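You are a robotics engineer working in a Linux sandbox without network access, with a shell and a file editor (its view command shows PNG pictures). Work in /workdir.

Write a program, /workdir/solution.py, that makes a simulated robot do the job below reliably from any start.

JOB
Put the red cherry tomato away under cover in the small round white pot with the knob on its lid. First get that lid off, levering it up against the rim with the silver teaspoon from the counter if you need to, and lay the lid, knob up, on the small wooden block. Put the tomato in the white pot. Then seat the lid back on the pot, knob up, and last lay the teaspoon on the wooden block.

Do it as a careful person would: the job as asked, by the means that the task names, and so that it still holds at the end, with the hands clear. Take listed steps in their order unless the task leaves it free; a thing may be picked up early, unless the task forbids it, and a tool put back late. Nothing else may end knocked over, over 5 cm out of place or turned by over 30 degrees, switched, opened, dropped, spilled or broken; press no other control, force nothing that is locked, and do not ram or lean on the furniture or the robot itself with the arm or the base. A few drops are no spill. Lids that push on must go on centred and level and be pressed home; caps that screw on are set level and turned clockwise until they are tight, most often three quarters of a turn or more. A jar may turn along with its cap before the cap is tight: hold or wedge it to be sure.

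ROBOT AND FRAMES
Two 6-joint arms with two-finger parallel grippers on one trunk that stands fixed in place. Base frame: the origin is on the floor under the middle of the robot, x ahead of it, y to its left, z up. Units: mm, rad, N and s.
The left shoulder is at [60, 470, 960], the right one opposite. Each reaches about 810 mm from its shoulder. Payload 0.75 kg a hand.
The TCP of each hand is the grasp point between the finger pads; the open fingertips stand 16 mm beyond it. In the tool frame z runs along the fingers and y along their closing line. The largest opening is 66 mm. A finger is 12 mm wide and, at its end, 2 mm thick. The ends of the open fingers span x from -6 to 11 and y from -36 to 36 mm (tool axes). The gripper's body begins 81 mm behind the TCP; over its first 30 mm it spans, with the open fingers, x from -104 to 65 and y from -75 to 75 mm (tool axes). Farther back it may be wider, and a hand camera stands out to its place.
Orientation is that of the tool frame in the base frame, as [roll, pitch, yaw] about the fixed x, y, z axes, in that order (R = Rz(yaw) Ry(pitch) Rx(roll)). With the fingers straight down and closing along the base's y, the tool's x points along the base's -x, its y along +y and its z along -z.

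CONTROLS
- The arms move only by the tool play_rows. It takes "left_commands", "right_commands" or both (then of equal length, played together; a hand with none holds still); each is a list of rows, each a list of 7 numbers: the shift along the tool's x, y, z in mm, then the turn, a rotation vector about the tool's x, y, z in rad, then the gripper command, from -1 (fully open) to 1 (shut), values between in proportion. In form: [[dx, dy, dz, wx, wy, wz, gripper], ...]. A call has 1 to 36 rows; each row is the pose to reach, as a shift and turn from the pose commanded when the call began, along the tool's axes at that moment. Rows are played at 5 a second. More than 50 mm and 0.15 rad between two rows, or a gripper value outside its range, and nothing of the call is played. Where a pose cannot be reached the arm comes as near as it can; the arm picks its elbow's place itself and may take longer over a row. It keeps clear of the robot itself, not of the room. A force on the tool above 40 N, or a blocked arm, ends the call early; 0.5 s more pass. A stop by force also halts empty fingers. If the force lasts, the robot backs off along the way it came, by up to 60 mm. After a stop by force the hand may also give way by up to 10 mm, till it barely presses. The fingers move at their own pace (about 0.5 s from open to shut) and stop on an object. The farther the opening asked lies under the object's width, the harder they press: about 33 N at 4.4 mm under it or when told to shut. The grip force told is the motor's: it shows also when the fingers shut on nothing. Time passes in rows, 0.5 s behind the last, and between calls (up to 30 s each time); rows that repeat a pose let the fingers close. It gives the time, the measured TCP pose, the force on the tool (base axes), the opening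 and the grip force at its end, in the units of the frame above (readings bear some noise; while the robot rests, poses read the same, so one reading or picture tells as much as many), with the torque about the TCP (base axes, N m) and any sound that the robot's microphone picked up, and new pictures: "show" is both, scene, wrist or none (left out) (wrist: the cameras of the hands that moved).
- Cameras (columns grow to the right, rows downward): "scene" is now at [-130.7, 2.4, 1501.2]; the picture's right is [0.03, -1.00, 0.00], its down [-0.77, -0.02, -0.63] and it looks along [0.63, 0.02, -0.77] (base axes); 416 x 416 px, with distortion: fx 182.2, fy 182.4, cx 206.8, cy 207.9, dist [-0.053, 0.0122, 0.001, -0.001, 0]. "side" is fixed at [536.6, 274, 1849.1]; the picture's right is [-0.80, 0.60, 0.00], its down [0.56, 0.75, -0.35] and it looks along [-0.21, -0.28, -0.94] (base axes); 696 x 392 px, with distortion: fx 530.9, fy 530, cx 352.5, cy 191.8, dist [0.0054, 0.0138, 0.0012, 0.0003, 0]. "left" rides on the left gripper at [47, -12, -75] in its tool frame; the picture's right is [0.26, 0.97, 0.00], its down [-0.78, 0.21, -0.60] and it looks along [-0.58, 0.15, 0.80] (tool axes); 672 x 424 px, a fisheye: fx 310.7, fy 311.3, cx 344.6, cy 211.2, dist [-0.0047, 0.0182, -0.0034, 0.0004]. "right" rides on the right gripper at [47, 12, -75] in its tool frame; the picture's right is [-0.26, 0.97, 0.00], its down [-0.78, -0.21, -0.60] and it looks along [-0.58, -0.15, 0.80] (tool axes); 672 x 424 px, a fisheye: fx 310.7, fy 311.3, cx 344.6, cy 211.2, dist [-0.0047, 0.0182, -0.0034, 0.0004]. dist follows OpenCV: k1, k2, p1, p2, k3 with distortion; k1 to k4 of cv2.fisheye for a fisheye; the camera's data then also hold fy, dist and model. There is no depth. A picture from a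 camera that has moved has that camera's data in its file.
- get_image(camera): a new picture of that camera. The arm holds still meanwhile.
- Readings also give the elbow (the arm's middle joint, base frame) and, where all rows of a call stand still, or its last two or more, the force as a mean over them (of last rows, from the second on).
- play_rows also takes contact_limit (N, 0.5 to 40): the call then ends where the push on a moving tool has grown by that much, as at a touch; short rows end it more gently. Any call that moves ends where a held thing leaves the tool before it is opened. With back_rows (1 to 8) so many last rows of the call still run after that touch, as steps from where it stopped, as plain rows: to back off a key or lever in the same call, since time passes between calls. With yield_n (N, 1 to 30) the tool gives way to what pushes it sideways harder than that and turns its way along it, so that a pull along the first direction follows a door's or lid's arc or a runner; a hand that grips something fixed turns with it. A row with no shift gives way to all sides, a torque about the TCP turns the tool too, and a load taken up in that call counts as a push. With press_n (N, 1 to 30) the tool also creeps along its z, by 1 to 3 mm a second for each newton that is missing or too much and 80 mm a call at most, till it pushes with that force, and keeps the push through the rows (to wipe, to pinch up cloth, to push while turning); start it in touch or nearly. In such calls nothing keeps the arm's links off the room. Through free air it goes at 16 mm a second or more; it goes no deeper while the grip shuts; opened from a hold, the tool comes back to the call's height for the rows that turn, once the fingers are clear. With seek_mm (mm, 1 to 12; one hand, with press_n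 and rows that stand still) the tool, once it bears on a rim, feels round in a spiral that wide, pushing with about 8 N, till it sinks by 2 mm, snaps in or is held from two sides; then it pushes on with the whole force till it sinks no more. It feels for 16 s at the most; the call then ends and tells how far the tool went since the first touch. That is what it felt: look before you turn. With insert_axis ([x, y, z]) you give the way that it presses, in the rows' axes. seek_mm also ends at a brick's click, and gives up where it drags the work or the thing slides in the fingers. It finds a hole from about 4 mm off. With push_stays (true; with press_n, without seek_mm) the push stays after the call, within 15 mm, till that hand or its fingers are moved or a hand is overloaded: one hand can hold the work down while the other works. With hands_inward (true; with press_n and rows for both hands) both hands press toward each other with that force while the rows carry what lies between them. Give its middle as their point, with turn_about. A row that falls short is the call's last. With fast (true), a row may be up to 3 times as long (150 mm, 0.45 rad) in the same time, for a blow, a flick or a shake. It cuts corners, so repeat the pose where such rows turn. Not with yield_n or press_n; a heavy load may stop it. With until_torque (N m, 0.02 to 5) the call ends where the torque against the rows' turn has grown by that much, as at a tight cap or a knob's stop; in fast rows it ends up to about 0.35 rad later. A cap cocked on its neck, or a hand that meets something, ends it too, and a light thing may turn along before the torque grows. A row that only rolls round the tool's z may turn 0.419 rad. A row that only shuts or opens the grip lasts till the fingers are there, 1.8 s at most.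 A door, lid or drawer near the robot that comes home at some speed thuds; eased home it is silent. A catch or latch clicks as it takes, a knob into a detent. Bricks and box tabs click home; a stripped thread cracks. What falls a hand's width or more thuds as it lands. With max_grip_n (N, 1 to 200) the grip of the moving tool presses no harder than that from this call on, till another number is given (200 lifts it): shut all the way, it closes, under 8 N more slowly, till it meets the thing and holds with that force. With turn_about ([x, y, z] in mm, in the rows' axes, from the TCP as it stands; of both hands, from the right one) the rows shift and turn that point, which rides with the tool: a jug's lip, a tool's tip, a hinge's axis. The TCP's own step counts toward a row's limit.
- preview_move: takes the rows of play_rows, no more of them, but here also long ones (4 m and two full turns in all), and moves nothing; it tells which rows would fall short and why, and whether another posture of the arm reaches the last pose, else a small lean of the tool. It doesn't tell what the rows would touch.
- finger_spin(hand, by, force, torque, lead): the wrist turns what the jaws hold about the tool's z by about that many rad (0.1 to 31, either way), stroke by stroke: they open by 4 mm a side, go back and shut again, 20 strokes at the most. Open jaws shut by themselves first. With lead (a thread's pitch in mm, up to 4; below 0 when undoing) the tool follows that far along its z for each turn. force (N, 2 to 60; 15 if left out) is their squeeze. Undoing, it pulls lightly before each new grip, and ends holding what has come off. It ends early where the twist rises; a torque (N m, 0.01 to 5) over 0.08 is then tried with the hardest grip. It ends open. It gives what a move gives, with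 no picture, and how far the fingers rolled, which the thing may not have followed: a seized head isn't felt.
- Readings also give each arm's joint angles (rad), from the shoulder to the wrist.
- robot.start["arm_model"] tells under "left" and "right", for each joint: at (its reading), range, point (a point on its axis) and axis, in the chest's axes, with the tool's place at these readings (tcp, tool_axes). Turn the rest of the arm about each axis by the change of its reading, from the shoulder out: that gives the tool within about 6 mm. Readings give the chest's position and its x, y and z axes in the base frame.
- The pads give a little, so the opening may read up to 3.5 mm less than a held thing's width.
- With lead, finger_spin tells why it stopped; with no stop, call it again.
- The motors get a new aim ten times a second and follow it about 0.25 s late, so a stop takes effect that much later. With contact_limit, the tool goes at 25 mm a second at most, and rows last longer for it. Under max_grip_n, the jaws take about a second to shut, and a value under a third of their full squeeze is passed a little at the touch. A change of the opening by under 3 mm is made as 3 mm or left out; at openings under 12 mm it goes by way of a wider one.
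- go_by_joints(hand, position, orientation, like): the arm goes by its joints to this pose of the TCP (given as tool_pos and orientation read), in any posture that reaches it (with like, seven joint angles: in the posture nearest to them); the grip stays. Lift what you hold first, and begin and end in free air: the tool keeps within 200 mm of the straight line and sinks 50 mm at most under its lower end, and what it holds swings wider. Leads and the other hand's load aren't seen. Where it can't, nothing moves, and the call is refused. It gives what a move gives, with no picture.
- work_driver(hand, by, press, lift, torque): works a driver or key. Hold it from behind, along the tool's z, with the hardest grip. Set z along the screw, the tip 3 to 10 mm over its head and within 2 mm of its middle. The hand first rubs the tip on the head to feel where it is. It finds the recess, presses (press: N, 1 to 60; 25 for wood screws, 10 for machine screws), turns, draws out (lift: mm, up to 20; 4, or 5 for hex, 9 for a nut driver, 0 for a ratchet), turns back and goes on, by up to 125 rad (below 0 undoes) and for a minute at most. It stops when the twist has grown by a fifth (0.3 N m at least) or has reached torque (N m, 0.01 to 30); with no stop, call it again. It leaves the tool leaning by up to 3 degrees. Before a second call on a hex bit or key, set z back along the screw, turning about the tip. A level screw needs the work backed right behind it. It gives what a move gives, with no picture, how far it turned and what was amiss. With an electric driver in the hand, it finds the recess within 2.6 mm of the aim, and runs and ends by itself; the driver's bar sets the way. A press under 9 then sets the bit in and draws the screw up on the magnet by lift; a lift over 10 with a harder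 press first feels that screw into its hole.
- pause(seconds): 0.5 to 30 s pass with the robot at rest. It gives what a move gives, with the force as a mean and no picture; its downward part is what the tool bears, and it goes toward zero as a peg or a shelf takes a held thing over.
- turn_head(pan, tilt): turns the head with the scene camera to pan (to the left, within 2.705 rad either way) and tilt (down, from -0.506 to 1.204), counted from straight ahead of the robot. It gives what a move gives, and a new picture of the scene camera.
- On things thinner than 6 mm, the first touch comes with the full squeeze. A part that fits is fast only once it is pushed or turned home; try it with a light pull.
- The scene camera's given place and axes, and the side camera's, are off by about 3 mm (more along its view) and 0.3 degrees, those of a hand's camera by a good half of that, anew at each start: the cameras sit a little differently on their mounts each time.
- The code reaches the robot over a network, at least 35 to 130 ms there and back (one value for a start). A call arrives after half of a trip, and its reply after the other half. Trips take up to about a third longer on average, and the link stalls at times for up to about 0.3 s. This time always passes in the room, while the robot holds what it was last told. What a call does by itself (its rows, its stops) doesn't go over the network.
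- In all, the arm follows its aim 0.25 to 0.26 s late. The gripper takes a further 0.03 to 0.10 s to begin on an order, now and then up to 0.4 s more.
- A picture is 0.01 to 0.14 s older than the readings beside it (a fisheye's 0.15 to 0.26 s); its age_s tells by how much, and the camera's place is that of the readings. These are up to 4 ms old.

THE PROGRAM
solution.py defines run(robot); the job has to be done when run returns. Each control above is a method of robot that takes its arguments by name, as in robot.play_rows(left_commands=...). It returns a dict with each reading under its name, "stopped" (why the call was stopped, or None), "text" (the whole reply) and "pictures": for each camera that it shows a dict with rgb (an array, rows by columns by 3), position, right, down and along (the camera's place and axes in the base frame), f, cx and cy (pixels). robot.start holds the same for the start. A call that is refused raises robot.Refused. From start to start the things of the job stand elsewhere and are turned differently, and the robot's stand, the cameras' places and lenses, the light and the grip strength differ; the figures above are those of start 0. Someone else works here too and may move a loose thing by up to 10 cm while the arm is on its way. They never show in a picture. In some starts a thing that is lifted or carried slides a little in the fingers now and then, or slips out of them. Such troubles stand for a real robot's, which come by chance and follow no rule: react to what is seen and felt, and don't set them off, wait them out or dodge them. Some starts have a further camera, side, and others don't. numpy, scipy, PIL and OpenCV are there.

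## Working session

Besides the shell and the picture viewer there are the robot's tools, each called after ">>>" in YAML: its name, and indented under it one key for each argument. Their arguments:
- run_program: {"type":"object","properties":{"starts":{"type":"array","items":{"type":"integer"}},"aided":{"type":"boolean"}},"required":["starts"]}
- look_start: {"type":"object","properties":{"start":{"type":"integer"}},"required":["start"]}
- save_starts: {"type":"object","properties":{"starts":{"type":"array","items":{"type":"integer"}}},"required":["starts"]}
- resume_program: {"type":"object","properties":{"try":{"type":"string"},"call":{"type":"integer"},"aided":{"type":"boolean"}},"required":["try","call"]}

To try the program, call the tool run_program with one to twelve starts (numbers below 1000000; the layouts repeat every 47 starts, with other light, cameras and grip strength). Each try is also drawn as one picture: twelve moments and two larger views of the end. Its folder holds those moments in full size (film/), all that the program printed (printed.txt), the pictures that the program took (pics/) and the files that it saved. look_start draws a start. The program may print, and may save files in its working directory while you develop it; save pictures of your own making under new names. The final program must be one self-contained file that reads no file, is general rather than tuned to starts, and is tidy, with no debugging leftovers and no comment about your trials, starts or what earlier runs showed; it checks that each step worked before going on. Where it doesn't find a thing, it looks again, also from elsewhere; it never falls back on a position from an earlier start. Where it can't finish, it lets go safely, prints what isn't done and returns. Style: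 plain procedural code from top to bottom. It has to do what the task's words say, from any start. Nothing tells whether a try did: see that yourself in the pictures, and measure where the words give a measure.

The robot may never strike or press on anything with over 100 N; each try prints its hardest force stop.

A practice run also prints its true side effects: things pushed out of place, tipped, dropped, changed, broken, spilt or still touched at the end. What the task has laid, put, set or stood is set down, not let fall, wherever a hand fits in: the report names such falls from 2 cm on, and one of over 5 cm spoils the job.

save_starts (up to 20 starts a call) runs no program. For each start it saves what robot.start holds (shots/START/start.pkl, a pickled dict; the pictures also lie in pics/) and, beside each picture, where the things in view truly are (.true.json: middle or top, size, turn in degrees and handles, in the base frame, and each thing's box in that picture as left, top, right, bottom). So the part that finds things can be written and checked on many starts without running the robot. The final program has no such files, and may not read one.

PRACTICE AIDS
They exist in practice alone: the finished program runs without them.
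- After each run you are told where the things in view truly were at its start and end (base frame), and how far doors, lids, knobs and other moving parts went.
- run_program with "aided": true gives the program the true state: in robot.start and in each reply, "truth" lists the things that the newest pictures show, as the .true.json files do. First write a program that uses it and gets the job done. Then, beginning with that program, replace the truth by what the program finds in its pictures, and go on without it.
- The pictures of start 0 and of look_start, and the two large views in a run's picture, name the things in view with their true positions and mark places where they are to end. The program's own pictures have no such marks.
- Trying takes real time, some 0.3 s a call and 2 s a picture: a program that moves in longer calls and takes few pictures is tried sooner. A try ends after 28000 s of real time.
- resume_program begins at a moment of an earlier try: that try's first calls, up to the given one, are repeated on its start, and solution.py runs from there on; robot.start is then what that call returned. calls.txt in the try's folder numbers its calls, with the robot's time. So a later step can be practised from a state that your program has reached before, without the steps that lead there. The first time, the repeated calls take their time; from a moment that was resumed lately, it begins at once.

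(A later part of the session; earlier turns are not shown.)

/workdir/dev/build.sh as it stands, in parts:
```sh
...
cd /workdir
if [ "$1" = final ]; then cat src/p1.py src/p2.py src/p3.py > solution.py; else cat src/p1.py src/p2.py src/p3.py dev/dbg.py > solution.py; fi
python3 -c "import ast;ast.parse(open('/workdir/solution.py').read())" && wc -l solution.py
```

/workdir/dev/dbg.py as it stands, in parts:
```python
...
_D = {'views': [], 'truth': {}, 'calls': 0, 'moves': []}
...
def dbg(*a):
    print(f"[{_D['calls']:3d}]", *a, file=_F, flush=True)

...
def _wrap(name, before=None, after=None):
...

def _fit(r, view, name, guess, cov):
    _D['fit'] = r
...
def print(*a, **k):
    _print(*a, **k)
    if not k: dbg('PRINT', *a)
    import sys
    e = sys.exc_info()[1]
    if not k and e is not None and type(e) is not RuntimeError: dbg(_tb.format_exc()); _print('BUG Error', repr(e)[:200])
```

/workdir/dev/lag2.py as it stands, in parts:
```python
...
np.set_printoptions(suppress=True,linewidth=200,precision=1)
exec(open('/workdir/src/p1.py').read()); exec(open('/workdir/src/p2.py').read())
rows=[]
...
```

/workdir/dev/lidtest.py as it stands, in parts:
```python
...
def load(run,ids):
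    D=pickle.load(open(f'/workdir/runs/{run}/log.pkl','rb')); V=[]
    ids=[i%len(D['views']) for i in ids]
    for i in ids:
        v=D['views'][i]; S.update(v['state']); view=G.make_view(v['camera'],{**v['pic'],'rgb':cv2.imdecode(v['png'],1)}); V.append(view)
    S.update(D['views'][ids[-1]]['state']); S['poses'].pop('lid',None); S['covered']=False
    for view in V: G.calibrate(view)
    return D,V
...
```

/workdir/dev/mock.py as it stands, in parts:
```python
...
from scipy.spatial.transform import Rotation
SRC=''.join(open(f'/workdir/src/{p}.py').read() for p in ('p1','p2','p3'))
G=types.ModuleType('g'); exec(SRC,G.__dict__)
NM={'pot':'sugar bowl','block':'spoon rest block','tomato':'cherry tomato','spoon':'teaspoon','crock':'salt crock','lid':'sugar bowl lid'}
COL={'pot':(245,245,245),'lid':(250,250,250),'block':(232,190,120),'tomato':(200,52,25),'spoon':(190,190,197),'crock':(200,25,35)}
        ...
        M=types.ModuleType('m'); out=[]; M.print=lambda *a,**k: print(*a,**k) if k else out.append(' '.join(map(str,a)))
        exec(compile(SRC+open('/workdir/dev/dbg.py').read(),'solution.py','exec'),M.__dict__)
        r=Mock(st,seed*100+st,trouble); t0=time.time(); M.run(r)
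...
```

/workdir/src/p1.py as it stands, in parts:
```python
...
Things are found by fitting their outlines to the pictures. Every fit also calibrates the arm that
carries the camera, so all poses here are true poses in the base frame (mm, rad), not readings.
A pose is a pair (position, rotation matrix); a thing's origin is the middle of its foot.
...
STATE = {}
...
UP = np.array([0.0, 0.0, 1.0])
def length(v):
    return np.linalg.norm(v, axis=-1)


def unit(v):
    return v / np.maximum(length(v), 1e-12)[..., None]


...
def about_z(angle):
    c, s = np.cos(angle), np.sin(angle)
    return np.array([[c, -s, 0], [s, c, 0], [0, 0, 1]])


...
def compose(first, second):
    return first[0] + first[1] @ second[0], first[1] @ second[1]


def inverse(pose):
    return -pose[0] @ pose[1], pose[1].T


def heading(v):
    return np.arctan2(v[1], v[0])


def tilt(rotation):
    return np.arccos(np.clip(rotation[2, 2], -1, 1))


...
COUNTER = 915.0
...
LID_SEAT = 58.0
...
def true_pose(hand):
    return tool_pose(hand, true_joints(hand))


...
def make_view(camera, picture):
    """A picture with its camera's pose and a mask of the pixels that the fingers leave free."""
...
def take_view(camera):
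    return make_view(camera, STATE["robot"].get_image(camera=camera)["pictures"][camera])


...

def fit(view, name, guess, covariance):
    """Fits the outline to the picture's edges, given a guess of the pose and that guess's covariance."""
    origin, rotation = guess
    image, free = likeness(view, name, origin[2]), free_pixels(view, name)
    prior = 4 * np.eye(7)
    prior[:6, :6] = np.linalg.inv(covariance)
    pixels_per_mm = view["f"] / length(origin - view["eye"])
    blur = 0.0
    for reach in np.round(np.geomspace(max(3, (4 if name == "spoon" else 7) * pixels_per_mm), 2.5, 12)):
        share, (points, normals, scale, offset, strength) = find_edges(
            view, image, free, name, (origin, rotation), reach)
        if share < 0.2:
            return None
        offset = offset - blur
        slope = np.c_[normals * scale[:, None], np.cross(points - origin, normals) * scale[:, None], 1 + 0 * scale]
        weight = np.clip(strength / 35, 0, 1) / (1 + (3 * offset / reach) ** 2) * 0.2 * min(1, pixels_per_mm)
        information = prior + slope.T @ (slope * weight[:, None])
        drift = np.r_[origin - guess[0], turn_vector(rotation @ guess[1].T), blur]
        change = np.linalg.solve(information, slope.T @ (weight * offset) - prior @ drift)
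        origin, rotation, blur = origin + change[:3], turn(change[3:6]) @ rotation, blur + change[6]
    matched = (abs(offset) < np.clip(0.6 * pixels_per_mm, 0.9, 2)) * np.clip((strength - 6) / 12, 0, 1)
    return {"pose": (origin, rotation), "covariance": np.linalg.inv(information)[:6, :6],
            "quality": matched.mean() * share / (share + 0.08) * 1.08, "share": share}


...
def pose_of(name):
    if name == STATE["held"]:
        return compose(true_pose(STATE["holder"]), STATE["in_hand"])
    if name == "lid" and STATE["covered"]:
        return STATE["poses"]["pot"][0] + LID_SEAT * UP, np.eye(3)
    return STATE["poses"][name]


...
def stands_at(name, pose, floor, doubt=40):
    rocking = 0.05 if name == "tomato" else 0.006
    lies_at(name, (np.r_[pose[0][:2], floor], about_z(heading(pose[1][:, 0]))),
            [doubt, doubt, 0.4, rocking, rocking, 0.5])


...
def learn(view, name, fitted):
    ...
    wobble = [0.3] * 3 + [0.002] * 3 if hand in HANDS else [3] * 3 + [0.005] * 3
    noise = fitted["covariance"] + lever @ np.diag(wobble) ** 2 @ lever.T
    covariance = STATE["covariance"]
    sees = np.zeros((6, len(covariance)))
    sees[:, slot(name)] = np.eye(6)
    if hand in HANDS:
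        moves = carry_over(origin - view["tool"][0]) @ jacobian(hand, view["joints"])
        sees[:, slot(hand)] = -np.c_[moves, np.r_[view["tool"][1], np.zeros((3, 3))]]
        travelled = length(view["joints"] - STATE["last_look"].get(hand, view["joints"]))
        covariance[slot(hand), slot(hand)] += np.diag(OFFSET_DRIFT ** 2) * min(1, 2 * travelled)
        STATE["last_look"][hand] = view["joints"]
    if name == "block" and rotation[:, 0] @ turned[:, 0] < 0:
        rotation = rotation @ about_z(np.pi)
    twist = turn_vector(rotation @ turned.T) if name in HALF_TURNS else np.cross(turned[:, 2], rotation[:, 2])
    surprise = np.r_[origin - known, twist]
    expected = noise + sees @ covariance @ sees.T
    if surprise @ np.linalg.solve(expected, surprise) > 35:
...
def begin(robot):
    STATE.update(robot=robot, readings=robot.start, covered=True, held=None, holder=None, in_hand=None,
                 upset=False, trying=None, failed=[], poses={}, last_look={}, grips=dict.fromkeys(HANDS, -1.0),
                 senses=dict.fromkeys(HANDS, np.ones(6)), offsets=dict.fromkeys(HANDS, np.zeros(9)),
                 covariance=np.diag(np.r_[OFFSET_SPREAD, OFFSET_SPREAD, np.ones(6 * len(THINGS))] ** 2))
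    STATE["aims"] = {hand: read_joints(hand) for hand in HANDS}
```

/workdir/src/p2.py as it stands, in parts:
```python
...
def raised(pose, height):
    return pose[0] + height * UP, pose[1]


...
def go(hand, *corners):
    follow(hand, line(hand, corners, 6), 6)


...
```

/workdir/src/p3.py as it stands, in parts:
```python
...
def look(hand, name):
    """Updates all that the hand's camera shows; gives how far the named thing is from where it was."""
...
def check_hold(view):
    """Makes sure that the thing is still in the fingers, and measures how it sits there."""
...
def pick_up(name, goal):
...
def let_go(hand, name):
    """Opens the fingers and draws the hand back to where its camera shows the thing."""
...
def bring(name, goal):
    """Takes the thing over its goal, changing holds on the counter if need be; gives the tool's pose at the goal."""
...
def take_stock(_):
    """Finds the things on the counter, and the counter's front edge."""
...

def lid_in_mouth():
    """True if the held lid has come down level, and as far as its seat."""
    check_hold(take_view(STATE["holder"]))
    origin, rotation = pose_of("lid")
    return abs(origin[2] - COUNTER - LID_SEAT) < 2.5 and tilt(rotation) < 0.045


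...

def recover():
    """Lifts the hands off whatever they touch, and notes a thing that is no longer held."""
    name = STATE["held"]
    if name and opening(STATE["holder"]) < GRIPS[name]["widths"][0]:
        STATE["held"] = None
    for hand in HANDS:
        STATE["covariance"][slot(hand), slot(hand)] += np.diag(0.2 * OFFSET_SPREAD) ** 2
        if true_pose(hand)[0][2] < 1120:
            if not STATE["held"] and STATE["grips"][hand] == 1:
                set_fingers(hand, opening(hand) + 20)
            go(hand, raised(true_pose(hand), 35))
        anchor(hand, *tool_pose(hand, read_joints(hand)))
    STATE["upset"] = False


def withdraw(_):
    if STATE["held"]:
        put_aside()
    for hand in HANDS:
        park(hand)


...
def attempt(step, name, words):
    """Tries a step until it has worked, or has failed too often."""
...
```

View /tmp/s.png

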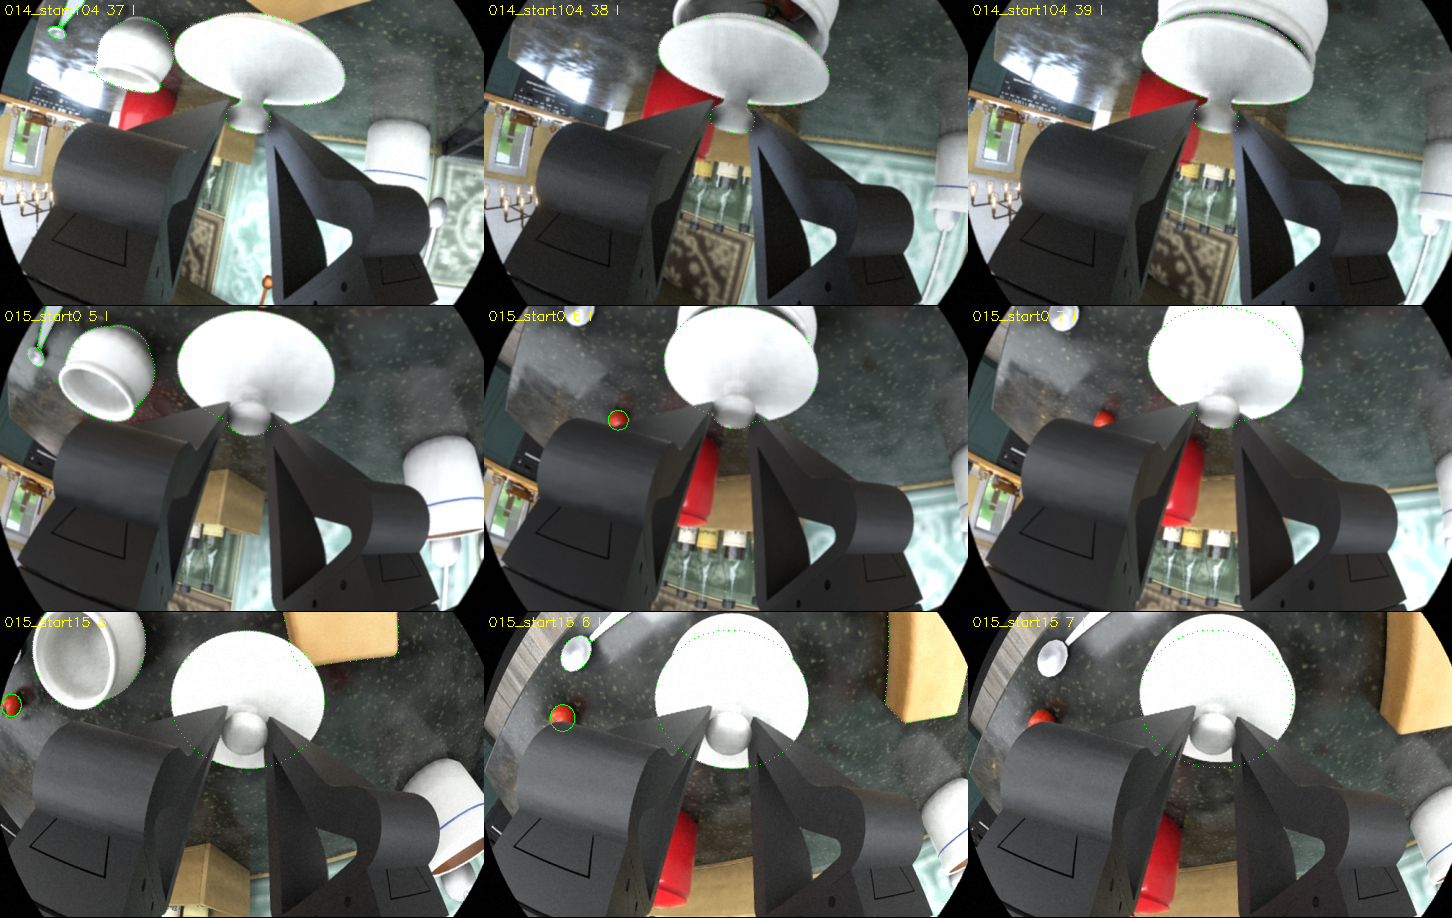

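```bash
cd /workdir; cat > dev/close.py <<'E'
import sys,glob,pickle,numpy as np,cv2
src=''.join(open(f'/workdir/src/{p}.py').read() for p in('p1','p2','p3')).replace('if share < 0.2:','if share < MINSHARE:')
MINSHARE=.06; exec(src); np.set_printoptions(suppress=True,linewidth=200)
import os
if not os.path.exists('/tmp/close.pkl'):
    C=[]
    for f in sorted(glob.glob('/workdir/runs/01[0145]_*/log.pkl')):
        D=pickle.load(open(f,'rb')); V=D['views']
        for i,v in enumerate(V[:-1]):
            S=v['state']; T=v['truth']
            if S.get('held')!='lid' or v['camera']!=S['holder'] or 'pot' not in S['poses']: continue
            rel=np.array(T['sugar bowl lid']['centre'])-T['sugar bowl']['centre']
            if np.hypot(*rel[:2])<10 and 47<rel[2]<75 and S['last_look'] and not T['sugar bowl lid'].get('tilt',0)>3:
                S['readings'].pop('text',None); C.append((f.split('/')[3],i,{k:v[k] for k in('camera','pic','png','state')},rel))
    pickle.dump(C,open('/tmp/close.pkl','wb'))
C=pickle.load(open('/tmp/close.pkl','rb')); R=[]
for run,i,v,rel in C:
    STATE.clear(); STATE.update(pickle.loads(pickle.dumps(v['state'])))
    view=make_view(v['camera'],{**v['pic'],'rgb':cv2.imdecode(v['png'],1)})
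    out=unit(-view['tool'][1][:,0]*[1,1,0]); A=np.array([out,np.cross(UP,out)])
    e=lambda pot:A@(pose_of('lid')[0]-pot-rel)
    old=STATE['in_hand']; e0=e(pose_of('pot')[0]); MINSHARE=.2; check_hold(view); e1=e(pose_of('pot')[0]); MINSHARE=.06
    f=fit(view,'pot',pose_of('pot'),np.diag([4,4,1,.006,.006,.5])**2)
    if f: 
        e2=e(f['pose'][0]); STATE['in_hand']=old; e3=e(f['pose'][0])
    else: e2=e3=np.full(2,np.nan)
    R.append((run,i,180-np.degrees(tilt(view['tool'][1])),rel[2]-44,*e0,*e1,*e2,*e3,f['share'] if f else 0,f['quality']*(f['share']+.08)/f['share']/1.08 if f else 0,*(np.sqrt(np.diag(A[:,:2]@f['covariance'][:2,:2]@A[:,:2].T)) if f else (0,0))))
pickle.dump(R,open('/tmp/closeR.pkl','wb'))
X=np.array([r[2:] for r in R]); inj=np.array([r[0].startswith('015') for r in R])
for lo,hi in((0,15),(15,32),(32,44),(44,90)):
  for h0,h1 in((3,10),(10,18),(18,32)):
    m=(X[:,0]>=lo)&(X[:,0]<hi)&(X[:,1]>h0)&(X[:,1]<=h1)
    if m.sum()==0: continue
    s=lambda c,m:f"{np.nanmean(X[m,c]):5.1f}±{np.nanstd(X[m,c]):.1f}" if m.any() else '    -    '
    print(f'lean {lo}-{hi} h {h0}-{h1} n{m.sum():3d} fit{np.isfinite(X[m,6]).sum():3d} now',s(4,m&~inj),s(5,m&~inj),'| close',s(6,m),s(7,m),'| oldhold',s(8,m),s(9,m),'| share',s(10,m),'q',s(11,m),'sd',X[m,12:].mean(0).round(1))
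E
python3 dev/close.py 2>&1 | grep -v Warn | cut -c1-200
```

```text
lean 0-15 h 3-10 n  6 fit  5 now     -         -     | close   0.2±0.5   0.1±0.5 | oldhold   1.1±0.6   0.2±0.4 | share   0.2±0.1 q   0.8±0.4 sd [0.4 0.4]
lean 0-15 h 10-18 n  1 fit  1 now  -0.2±0.0   0.5±0.0 | close  -0.0±0.0   0.8±0.0 | oldhold  -0.4±0.0   1.3±0.0 | share   0.2±0.0 q   1.0±0.0 sd [0.5 0.4]
lean 0-15 h 18-32 n 50 fit 49 now  -0.1±0.6   0.4±0.5 | close   0.1±0.4   0.3±0.4 | oldhold   0.1±0.5   0.6±1.2 | share   0.2±0.1 q   1.0±0.1 sd [0.5 0.5]
lean 15-32 h 3-10 n 12 fit 12 now   0.6±0.0   0.5±0.0 | close   0.1±2.2   0.1±0.4 | oldhold   0.5±2.6   0.3±0.5 | share   0.2±0.0 q   0.9±0.2 sd [0.8 0.4]
lean 15-32 h 10-18 n  4 fit  4 now   0.6±0.4   0.7±0.2 | close   0.8±0.3   0.1±0.5 | oldhold   0.8±0.5   0.0±0.6 | share   0.1±0.0 q   1.0±0.0 sd [0.9 0.4]
lean 15-32 h 18-32 n 76 fit 76 now   0.1±0.7   0.3±0.7 | close   0.5±0.5   0.1±0.5 | oldhold   0.3±0.7   0.0±0.9 | share   0.1±0.0 q   1.0±0.0 sd [0.9 0.4]
lean 32-44 h 3-10 n  8 fit  8 now   0.3±0.0   0.9±0.0 | close   0.2±1.0  -0.0±0.4 | oldhold   0.4±1.3   0.1±0.6 | share   0.1±0.0 q   0.8±0.3 sd [0.9 0.4]
lean 32-44 h 10-18 n  4 fit  4 now   0.6±0.0   0.9±0.0 | close   0.7±0.4   0.2±0.6 | oldhold   0.8±0.5  -0.3±0.5 | share   0.1±0.0 q   1.0±0.0 sd [1.1 0.5]
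lean 32-44 h 18-32 n 13 fit 13 now   0.7±0.6   0.6±0.5 | close   0.1±1.0   0.0±0.3 | oldhold  -0.3±1.1  -0.2±0.5 | share   0.1±0.0 q   1.0±0.1 sd [1.  0.5]
lean 44-90 h 3-10 n 11 fit 11 now   0.6±0.4   0.7±0.7 | close   0.5±0.7   0.1±0.4 | oldhold   1.2±1.0   0.5±0.9 | share   0.2±0.0 q   1.0±0.1 sd [0.8 0.4]
lean 44-90 h 10-18 n  5 fit  5 now   0.0±0.9   0.8±1.3 | close  -0.4±0.8  -0.2±0.5 | oldhold  -0.6±0.9  -0.0±0.6 | share   0.1±0.0 q   1.0±0.0 sd [0.8 0.4]
lean 44-90 h 18-32 n 28 fit 28 now   0.2±1.0   0.7±0.8 | close   0.3±0.8   0.4±0.6 | oldhold  -0.0±0.8   0.7±1.1 | share   0.2±0.0 q   1.0±0.0 sd [0.9 0.4]
```

```bash
cd /workdir; python3 - <<'E'
s=open('src/p1.py').read()
s=s.replace('def fit(view, name, guess, covariance):','def fit(view, name, guess, covariance, least_share=0.2):').replace('if share < 0.2:','if share < least_share:')
open('src/p1.py','w').write(s)
s=open('src/p3.py').read()
a=s.index('def lid_in_mouth'); b=s.index('def recover')
s=s[:a]+'''def lid_from_seat():
    return pose_of("lid")[0] - pose_of("pot")[0] - LID_SEAT * UP


def look_under_lid():
    """Measures the held lid, and the flanks of the pot that show beside it, in one close picture."""
    view = take_view(STATE["holder"])
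    check_hold(view)
    fitted = fit(view, "pot", pose_of("pot"), np.diag([4, 4, 1, 0.006, 0.006, 0.5]) ** 2, least_share=0.06)
    stands_at("pot", fitted["pose"] if fitted and fitted["quality"] > 0.45 else pose_of("pot"), COUNTER, doubt=6)


def lower_lid():
    """Lowers the lid level over the pot's mouth, step by step; true if it has gone in."""
    hand, aim = STATE["holder"], pose_of("pot")[0] + LID_SEAT * UP
    level = about_z(heading(pose_of("lid")[1][:, 0]))
    for height in (18, 14, 10, 6, 1, -6):
        go(hand, compose((aim + height * UP, level), inverse(STATE["in_hand"])))
        if height < 2 and lid_from_seat()[2] > 5.5:
            return False
        aim = aim - 0.6 * lid_from_seat() * [1, 1, 0]
    look_under_lid()
    return abs(lid_from_seat()[2]) < 2.5 and tilt(pose_of("lid")[1]) < 0.045


def seat_on_pot(name):
    bring(name, "pot")
    hand = STATE["holder"]
    for _ in range(4):
        look_under_lid()
        if lower_lid():
            break
        go(hand, raised(true_pose(hand), 18))
    else:
        raise RuntimeError("the lid has not gone into the pot's mouth")
    STATE["covered"] = True
    let_go(hand, name)
    look(hand, "pot")


'''+s[b:]
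open('src/p3.py','w').write(s)
E
cat > dev/seat.py <<'E'


# ======================================================== development: seat the lid many times, aiming off on purpose
_E = {'off': np.zeros(3), 'n': 0, 'on': False}
_line_up = line_up
def line_up(name, goal):
    pose = _line_up(name, goal)
    if pose is None: return None
    STATE['poses']['pot'] = (STATE['poses']['pot'][0] + _E['off'], STATE['poses']['pot'][1])
    return pose[0] + _E['off'], pose[1]
_wrap('lower_lid', before=lambda: (dbg('LOWER'), _E.update(n=_E['n'] + 1, on=True)), after=lambda r: (dbg('LOWERED', r), _E.update(on=False)))
_wrap('go', after=lambda *a: _E['on'] and dbg('   REL', lid_from_seat().round(1)))
_wrap('look_under_lid', after=lambda r: dbg('   UNDER', lid_from_seat().round(1), 'true', np.array(_D['truth']['sugar bowl lid']['centre']) - _D['truth']['sugar bowl']['centre'] - [0, 0, 44]))
def _run(robot):
    begin(robot); take_stock(None); rng = np.random.default_rng(int(np.asarray(robot.start['pictures']['scene']['rgb']).sum()))
    a0 = rng.uniform(0, 6.28); out = []
    for k in range(7):
        _E.update(off=about_z(a0 + k * np.pi / 3) @ [rng.uniform(1, 4), 0, 0], n=0); p0 = np.array(_D['truth']['sugar bowl']['centre'])
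        try:
            pick_up('lid', 'pot')
            if k in (1, 4):
                hand = STATE['holder']; pose = bring('lid', 'pot'); look_under_lid()
                pose = compose((pose_of('pot')[0] + LID_SEAT * UP + 5.5 * unit(_E['off']), about_z(heading(pose_of('lid')[1][:, 0]))), inverse(STATE['in_hand']))
                go(hand, raised(pose, 15)); go(hand, raised(pose, 5)); STATE['covered'] = True; let_go(hand, 'lid'); look(hand, 'pot'); r = 'cock'
            else:
                seat_on_pot('lid'); r = 'ok'
        except RuntimeError as e:
            r = str(e)[-20:]; recover(); _E['off'] = np.zeros(3)
            if not attempt(seat_on_pot, 'lid', 'x'): break
        T = _D['truth']; out.append(f"{_E['n']}{r} z{T['sugar bowl lid']['centre'][2]:.0f} d{length(np.array(T['sugar bowl']['centre']) - p0):.0f}")
        dbg('RESULT', out[-1], _E['off'].round(1))
    print(out); withdraw(None)
E
cat src/p1.py src/p2.py src/p3.py dev/dbg.py dev/seat.py > solution.py; timeout 200 python3 dev/mock.py 1,2 | cut -c1-300
```

```text
1 FAIL {'lid': 915.0, 'tomato': 923.0, 'spoon': 915.0} 212s real 23 []  [" an unexpected keyword argument 'least_share'", 'BUG Error TypeError("_fit() got an unexpected keyword argument \'least_share\'")', " an unexpected keyword argument 'least_share'", 'BUG Error TypeError("_fit() got an unexpecte

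2 FAIL {'lid': 915.0, 'tomato': 923.0, 'spoon': 915.0} 210s real 20 []  [" an unexpected keyword argument 'least_share'", 'BUG Error TypeError("_fit() got an unexpected keyword argument \'least_share\'")', " an unexpected keyword argument 'least_share'", 'BUG Error TypeError("_fit() got an unexpecte
```

>>> run_program:
  starts: [104,95,15,0]
  aided: true

```text
start 104: the program ran to its end; ended at 39 s after 18 calls; force stops 0; side effects: sugar bowl lid is still touched; picture: runs/016_start104/film.png
truly, at the start (base frame, mm): sugar bowl lid middle [571.0, 0.0, 991.0], turned -90.0 degrees; spoon rest block middle [506.0, 187.0, 935.0], turned -162.0 degrees; cherry tomato middle [542.0, -114.0, 929.0], turned 112.0 degrees; sugar bowl middle [571.0, 0.0, 947.0], turned -90.0 degrees; teaspoon middle [481.0, -70.0, 918.0], turned -90.0 degrees
truly, at the end (base frame, mm): sugar bowl lid middle [569.0, 0.0, 1012.0], turned -94.0 degrees; spoon rest block middle [506.0, 187.0, 935.0], turned -162.0 degrees; cherry tomato middle [542.0, -114.0, 929.0], turned 112.0 degrees; sugar bowl middle [571.0, 0.0, 947.0], turned -90.0 degrees; teaspoon middle [481.0, -70.0, 918.0], turned -90.0 degrees; canister lid middle [731.0, -209.0, 1042.0], turned -90.0 degrees; salt crock middle [731.0, -209.0, 974.0], turned -90.0 degrees; wide chest top drawer middle [687.0, -70.0, 766.0], slid to 0.0 (shut 0.0, open 418.0); olive oil bottle middle [945.0, -162.0, 1050.0], turned -101.0 degrees; balsamic bottle middle [944.0, -229.0, 1060.0], turned -103.0 degrees
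truly, parts that move: front right burner knob turns from 0 (shut) to 180 (open) degrees: 0 at the start, 0 to 0 on the way, 0 at the end; back right burner knob turns from 0 (shut) to 180 (open) degrees: 0 at the start, 0 to 0 on the way, 0 at the end; wide chest top drawer slides from 0 (shut) to 418 (open) mm: 0 at the start, 0 to 0 on the way, 0 at the end
24, in _run
    seat_on_pot('lid'); r = 'ok'
    ~~~~~~~~~~~^^^^^^^
  File "solution.py", line 1320, in g
    r = f(*a, **k)
  File "solution.py", line 1226, in seat_on_pot
    look_under_lid()
    ~~~~~~~~~~~~~~^^
  File "solution.py", line 1320, in g
    r = f(*a, **k)
  File "solution.py", line 1205, in look_under_lid
    fitted = fit(view, "pot", pose_of("pot"), np.diag([4, 4, 1, 0.006, 0.006, 0.5]) ** 2, least_share=0.06)
  File "solution.py", line 1321, in g
    if after: after(r, *a, **k)
              ~~~~~^^^^^^^^^^^^
TypeError: _fit() got an unexpected keyword argument 'least_share'

BUG Error TypeError("_fit() got an unexpected keyword argument 'least_share'")

start 95: the program ran to its end; ended at 42 s after 18 calls; force stops 0; side effects: sugar bowl lid is still touched; picture: runs/016_start95/film.png
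truly, at the start (base frame, mm): sugar bowl lid middle [540.0, 31.0, 991.0], turned -90.0 degrees; spoon rest block middle [544.0, 199.0, 935.0], turned 113.0 degrees; cherry tomato middle [458.0, -266.0, 929.0], turned -75.0 degrees; sugar bowl middle [540.0, 31.0, 947.0], turned -90.0 degrees; teaspoon middle [446.0, -64.0, 918.0], turned 19.0 degrees
truly, at the end (base frame, mm): sugar bowl lid middle [538.0, 33.0, 1011.0], turned -95.0 degrees; spoon rest block middle [544.0, 199.0, 935.0], turned 113.0 degrees; cherry tomato middle [458.0, -266.0, 929.0], turned -75.0 degrees; sugar bowl middle [540.0, 31.0, 947.0], turned -90.0 degrees; teaspoon middle [446.0, -64.0, 918.0], turned 19.0 degrees; canister lid middle [700.0, -179.0, 1042.0], turned -90.0 degrees; salt crock middle [700.0, -179.0, 974.0], turned -90.0 degrees; wide chest top drawer middle [637.0, -20.0, 766.0], slid to 0.0 (shut 0.0, open 418.0); olive oil bottle middle [895.0, -112.0, 1050.0], turned -101.0 degrees; balsamic bottle middle [894.0, -179.0, 1060.0], turned -103.0 degrees
truly, parts that move: front right burner knob turns from 0 (shut) to 180 (open) degrees: 0 at the start, 0 to 0 on the way, 0 at the end; back right burner knob turns from 0 (shut) to 180 (open) degrees: 0 at the start, 0 to 0 on the way, 0 at the end; wide chest top drawer slides from 0 (shut) to 418 (open) mm: 0 at the start, 0 to 0 on the way, 0 at the end
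24, in _run
    seat_on_pot('lid'); r = 'ok'
    ~~~~~~~~~~~^^^^^^^
  File "solution.py", line 1320, in g
    r = f(*a, **k)
  File "solution.py", line 1226, in seat_on_pot
    look_under_lid()
    ~~~~~~~~~~~~~~^^
  File "solution.py", line 1320, in g
    r = f(*a, **k)
  File "solution.py", line 1205, in look_under_lid
    fitted = fit(view, "pot", pose_of("pot"), np.diag([4, 4, 1, 0.006, 0.006, 0.5]) ** 2, least_share=0.06)
  File "solution.py", line 1321, in g
    if after: after(r, *a, **k)
              ~~~~~^^^^^^^^^^^^
TypeError: _fit() got an unexpected keyword argument 'least_share'

BUG Error TypeError("_fit() got an unexpected keyword argument 'least_share'")

start 15: the program ran to its end; ended at 34 s after 17 calls; force stops 0; side effects: sugar bowl lid is still touched; picture: runs/016_start15/film.png
truly, at the start (base frame, mm): sugar bowl lid middle [415.0, 100.0, 991.0], turned -90.0 degrees; spoon rest block middle [452.0, 280.0, 935.0], turned 168.0 degrees; cherry tomato middle [364.0, -84.0, 929.0], turned 92.0 degrees; sugar bowl middle [415.0, 100.0, 947.0], turned -90.0 degrees; teaspoon middle [325.0, 30.0, 918.0], turned -90.0 degrees
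truly, at the end (base frame, mm): sugar bowl lid middle [413.0, 100.0, 1012.0], turned -87.0 degrees; spoon rest block middle [452.0, 280.0, 935.0], turned 168.0 degrees; cherry tomato middle [364.0, -84.0, 929.0], turned 92.0 degrees; sugar bowl middle [415.0, 100.0, 947.0], turned -90.0 degrees; teaspoon middle [325.0, 30.0, 918.0], turned -90.0 degrees; canister lid middle [575.0, -109.0, 1042.0], turned -90.0 degrees; salt crock middle [575.0, -109.0, 974.0], turned -90.0 degrees; wide chest top drawer middle [537.0, 30.0, 766.0], slid to 0.0 (shut 0.0, open 418.0); olive oil bottle middle [795.0, -62.0, 1050.0], turned -101.0 degrees; balsamic bottle middle [794.0, -129.0, 1060.0], turned -103.0 degrees
truly, parts that move: front right burner knob turns from 0 (shut) to 180 (open) degrees: 0 at the start, 0 to 0 on the way, 0 at the end; back right burner knob turns from 0 (shut) to 180 (open) degrees: 0 at the start, 0 to 0 on the way, 0 at the end; wide chest top drawer slides from 0 (shut) to 418 (open) mm: 0 at the start, 0 to 0 on the way, 0 at the end
24, in _run
    seat_on_pot('lid'); r = 'ok'
    ~~~~~~~~~~~^^^^^^^
  File "solution.py", line 1320, in g
    r = f(*a, **k)
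  File "solution.py", line 1226, in seat_on_pot
    look_under_lid()
    ~~~~~~~~~~~~~~^^
  File "solution.py", line 1320, in g
    r = f(*a, **k)
  File "solution.py", line 1205, in look_under_lid
    fitted = fit(view, "pot", pose_of("pot"), np.diag([4, 4, 1, 0.006, 0.006, 0.5]) ** 2, least_share=0.06)
  File "solution.py", line 1321, in g
    if after: after(r, *a, **k)
              ~~~~~^^^^^^^^^^^^
TypeError: _fit() got an unexpected keyword argument 'least_share'

BUG Error TypeError("_fit() got an unexpected keyword argument 'least_share'")

start 0: the program ran to its end; ended at 39 s after 18 calls; force stops 0; side effects: sugar bowl lid is still touched; picture: runs/016_start0/film.png
truly, at the start (base frame, mm): sugar bowl lid middle [490.0, 29.0, 991.0], turned -90.0 degrees; spoon rest block middle [441.0, 204.0, 935.0], turned 8.0 degrees; cherry tomato middle [532.0, -206.0, 929.0], turned 57.0 degrees; sugar bowl middle [490.0, 29.0, 947.0], turned -90.0 degrees; teaspoon middle [400.0, -41.0, 918.0], turned -90.0 degrees; canister lid middle [650.0, -180.0, 1042.0], turned -90.0 degrees; salt crock middle [650.0, -180.0, 974.0], turned -90.0 degrees
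truly, at the end (base frame, mm): sugar bowl lid middle [489.0, 29.0, 1010.0], turned -89.0 degrees; spoon rest block middle [441.0, 204.0, 935.0], turned 8.0 degrees; cherry tomato middle [532.0, -206.0, 929.0], turned 57.0 degrees; sugar bowl middle [490.0, 29.0, 947.0], turned -90.0 degrees; teaspoon middle [400.0, -41.0, 918.0], turned -90.0 degrees; canister lid middle [650.0, -180.0, 1042.0], turned -90.0 degrees; salt crock middle [650.0, -180.0, 974.0], turned -90.0 degrees; wide chest top drawer middle [587.0, -20.0, 766.0], slid to 0.0 (shut 0.0, open 418.0); olive oil bottle middle [845.0, -112.0, 1050.0], turned -101.0 degrees; balsamic bottle middle [844.0, -179.0, 1060.0], turned -103.0 degrees
truly, parts that move: front right burner knob turns from 0 (shut) to 180 (open) degrees: 0 at the start, 0 to 0 on the way, 0 at the end; back right burner knob turns from 0 (shut) to 180 (open) degrees: 0 at the start, 0 to 0 on the way, 0 at the end; wide chest top drawer slides from 0 (shut) to 418 (open) mm: 0 at the start, 0 to 0 on the way, 0 at the end
24, in _run
    seat_on_pot('lid'); r = 'ok'
    ~~~~~~~~~~~^^^^^^^
  File "solution.py", line 1320, in g
    r = f(*a, **k)
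  File "solution.py", line 1226, in seat_on_pot
    look_under_lid()
    ~~~~~~~~~~~~~~^^
  File "solution.py", line 1320, in g
    r = f(*a, **k)
  File "solution.py", line 1205, in look_under_lid
    fitted = fit(view, "pot", pose_of("pot"), np.diag([4, 4, 1, 0.006, 0.006, 0.5]) ** 2, least_share=0.06)
  File "solution.py", line 1321, in g
    if after: after(r, *a, **k)
              ~~~~~^^^^^^^^^^^^
TypeError: _fit() got an unexpected keyword argument 'least_share'

BUG Error TypeError("_fit() got an unexpected keyword argument 'least_share'")
```

```bash
cd /workdir; sed -i 's/def _fit(r, view, name, guess, cov):/def _fit(r, *a, **k):/' dev/dbg.py; sed -i "s#SRC+open('/workdir/dev/dbg.py').read()#SRC+open('/workdir/dev/dbg.py').read()+(open(os.environ['EXTRA']).read() if 'EXTRA' in os.environ else '')#" dev/mock.py; cat src/p1.py src/p2.py src/p3.py dev/dbg.py dev/seat.py > solution.py; (EXTRA=/workdir/dev/seat.py timeout 200 python3 dev/mock.py 3 | cut -c1-400) & timeout 200 python3 dev/mock.py 1,2 | cut -c1-300; wait
```

```text
3 FAIL {'lid': 973.0, 'tomato': 915.0, 'spoon': 915.0} 2s real 14 []  ['obot))\n    ~~~~^^^^^^^^^^^^^^^\n  File "solution.py", line 1413, in _run\n    begin(robot); take_stock(None); rng = np.random.default_rng(int(np.asarray(robot.start[\'pictures\'][\'scene\'][\'rgb\']).sum()))\n                                                                               ~~~~~~~~~~~~~~~~~~~~~~~^^^^^^^^^\nKeyEr
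1 2 
```

```bash
cd /workdir; sed -i "s/int(np.asarray(robot.start\['pictures'\]\['scene'\]\['rgb'\]).sum())/int(1e4 * pose_of('pot')[0].sum())/" dev/seat.py; cat src/p1.py src/p2.py src/p3.py dev/dbg.py dev/seat.py > solution.py; EXTRA=/workdir/dev/seat.py timeout 200 python3 dev/mock.py 3 | cut -c1-400; grep RESULT /tmp/mock/m3/dbg.txt | head -3
```

```text
3 FAIL {'lid': 973.0, 'tomato': 915.0, 'spoon': 915.0} 252s real 24 []  ["0cock z980 d0', '1ok z973 d0', '1ok z973 d0']"]
[ 28] RESULT 1ok z973 d0 [-1.5  1.2  0. ]
[ 50] RESULT 0cock z980 d0 [-1.7 -0.6  0. ]
[ 77] RESULT 1ok z973 d0 [-0.4 -2.5  0. ]
```

>>> run_program:
  starts: [104,95,15,0]
  aided: true

```text
start 104: the program ran to its end; ended at 310 s after 203 calls; force stops 0; side effects: none; picture: runs/017_start104/film.png
truly, at the start (base frame, mm): sugar bowl lid middle [571.0, 0.0, 991.0], turned -90.0 degrees; spoon rest block middle [506.0, 187.0, 935.0], turned -162.0 degrees; cherry tomato middle [542.0, -114.0, 929.0], turned 112.0 degrees; sugar bowl middle [571.0, 0.0, 947.0], turned -90.0 degrees; teaspoon middle [481.0, -70.0, 918.0], turned -90.0 degrees
truly, at the end (base frame, mm): sugar bowl lid middle [572.0, -2.0, 991.0], turned -84.0 degrees; spoon rest block middle [506.0, 187.0, 935.0], turned -162.0 degrees; cherry tomato middle [542.0, -114.0, 929.0], turned 112.0 degrees; sugar bowl middle [572.0, -2.0, 947.0], turned -89.0 degrees; teaspoon middle [481.0, -70.0, 918.0], turned -90.0 degrees; front right burner knob middle [378.0, 470.0, 855.0], turned to 0.0 degrees (shut 0.0, open 180.0); back right burner knob middle [378.0, 570.0, 855.0], turned to 0.0 degrees (shut 0.0, open 180.0)
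truly, parts that move: front right burner knob turns from 0 (shut) to 180 (open) degrees: 0 at the start, 0 to 0 on the way, 0 at the end; back right burner knob turns from 0 (shut) to 180 (open) degrees: 0 at the start, 0 to 0 on the way, 0 at the end; wide chest top drawer slides from 0 (shut) to 418 (open) mm: 0 at the start, 0 to 0 on the way, 0 at the end
['1ok z991 d0', '0cock z991 d1', '1ok z991 d1', '1ok z991 d0', '0cock z996 d1', '4ok z991 d1', '1ok z991 d0']

start 95: the program ran to its end; ended at 293 s after 183 calls; force stops 0; side effects: none; picture: runs/017_start95/film.png
truly, at the start (base frame, mm): sugar bowl lid middle [540.0, 31.0, 991.0], turned -90.0 degrees; spoon rest block middle [544.0, 199.0, 935.0], turned 113.0 degrees; cherry tomato middle [458.0, -266.0, 929.0], turned -75.0 degrees; sugar bowl middle [540.0, 31.0, 947.0], turned -90.0 degrees; teaspoon middle [446.0, -64.0, 918.0], turned 19.0 degrees
truly, at the end (base frame, mm): sugar bowl lid middle [540.0, 34.0, 991.0], turned -85.0 degrees; spoon rest block middle [544.0, 199.0, 935.0], turned 113.0 degrees; cherry tomato middle [458.0, -266.0, 929.0], turned -75.0 degrees; sugar bowl middle [539.0, 33.0, 947.0], turned -90.0 degrees; teaspoon middle [446.0, -64.0, 918.0], turned 19.0 degrees; front right burner knob middle [328.0, 520.0, 855.0], turned to 0.0 degrees (shut 0.0, open 180.0); back right burner knob middle [328.0, 620.0, 855.0], turned to 0.0 degrees (shut 0.0, open 180.0)
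truly, parts that move: front right burner knob turns from 0 (shut) to 180 (open) degrees: 0 at the start, 0 to 0 on the way, 0 at the end; back right burner knob turns from 0 (shut) to 180 (open) degrees: 0 at the start, 0 to 0 on the way, 0 at the end; wide chest top drawer slides from 0 (shut) to 418 (open) mm: 0 at the start, 0 to 0 on the way, 0 at the end
['1ok z991 d0', '0cock z996 d0', '1ok z991 d0', '1ok z991 d0', '0cock z996 d1', '1ok z991 d2', '1ok z991 d1']

start 15: the program ran to its end; ended at 269 s after 180 calls; force stops 0; side effects: none; picture: runs/017_start15/film.png
truly, at the start (base frame, mm): sugar bowl lid middle [415.0, 100.0, 991.0], turned -90.0 degrees; spoon rest block middle [452.0, 280.0, 935.0], turned 168.0 degrees; cherry tomato middle [364.0, -84.0, 929.0], turned 92.0 degrees; sugar bowl middle [415.0, 100.0, 947.0], turned -90.0 degrees; teaspoon middle [325.0, 30.0, 918.0], turned -90.0 degrees
truly, at the end (base frame, mm): sugar bowl lid middle [413.0, 99.0, 991.0], turned 149.0 degrees; spoon rest block middle [452.0, 280.0, 935.0], turned 168.0 degrees; cherry tomato middle [364.0, -84.0, 929.0], turned 92.0 degrees; sugar bowl middle [413.0, 99.0, 947.0], turned -90.0 degrees; teaspoon middle [325.0, 30.0, 918.0], turned -90.0 degrees; front right burner knob middle [228.0, 570.0, 855.0], turned to 0.0 degrees (shut 0.0, open 180.0); back right burner knob middle [228.0, 670.0, 855.0], turned to 0.0 degrees (shut 0.0, open 180.0)
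truly, parts that move: front right burner knob turns from 0 (shut) to 180 (open) degrees: 0 at the start, 0 to 0 on the way, 0 at the end; back right burner knob turns from 0 (shut) to 180 (open) degrees: 0 at the start, 0 to 0 on the way, 0 at the end; wide chest top drawer slides from 0 (shut) to 418 (open) mm: 0 at the start, 0 to 0 on the way, 0 at the end
['1ok z991 d0', '0cock z996 d1', '1ok z991 d0', '1ok z991 d1', '0cock z996 d0', '1ok z991 d0', '1ok z991 d0']

start 0: the program ran to its end; ended at 273 s after 179 calls; force stops 0; side effects: none; picture: runs/017_start0/film.png
truly, at the start (base frame, mm): sugar bowl lid middle [490.0, 29.0, 991.0], turned -90.0 degrees; spoon rest block middle [441.0, 204.0, 935.0], turned 8.0 degrees; cherry tomato middle [532.0, -206.0, 929.0], turned 57.0 degrees; sugar bowl middle [490.0, 29.0, 947.0], turned -90.0 degrees; teaspoon middle [400.0, -41.0, 918.0], turned -90.0 degrees; canister lid middle [650.0, -180.0, 1042.0], turned -90.0 degrees; salt crock middle [650.0, -180.0, 974.0], turned -90.0 degrees
truly, at the end (base frame, mm): sugar bowl lid middle [490.0, 29.0, 991.0], turned -80.0 degrees; spoon rest block middle [441.0, 204.0, 935.0], turned 8.0 degrees; cherry tomato middle [532.0, -206.0, 929.0], turned 57.0 degrees; sugar bowl middle [490.0, 29.0, 947.0], turned -90.0 degrees; teaspoon middle [400.0, -41.0, 918.0], turned -90.0 degrees; front right burner knob middle [278.0, 520.0, 855.0], turned to 0.0 degrees (shut 0.0, open 180.0); back right burner knob middle [278.0, 620.0, 855.0], turned to 0.0 degrees (shut 0.0, open 180.0)
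truly, parts that move: front right burner knob turns from 0 (shut) to 180 (open) degrees: 0 at the start, 0 to 0 on the way, 0 at the end; back right burner knob turns from 0 (shut) to 180 (open) degrees: 0 at the start, 0 to 0 on the way, 0 at the end; wide chest top drawer slides from 0 (shut) to 418 (open) mm: 0 at the start, 0 to 0 on the way, 0 at the end
['1ok z991 d0', '0cock z996 d0', '1ok z991 d0', '1ok z991 d0', '0cock z996 d0', '1ok z991 d0', '1ok z991 d0']
```

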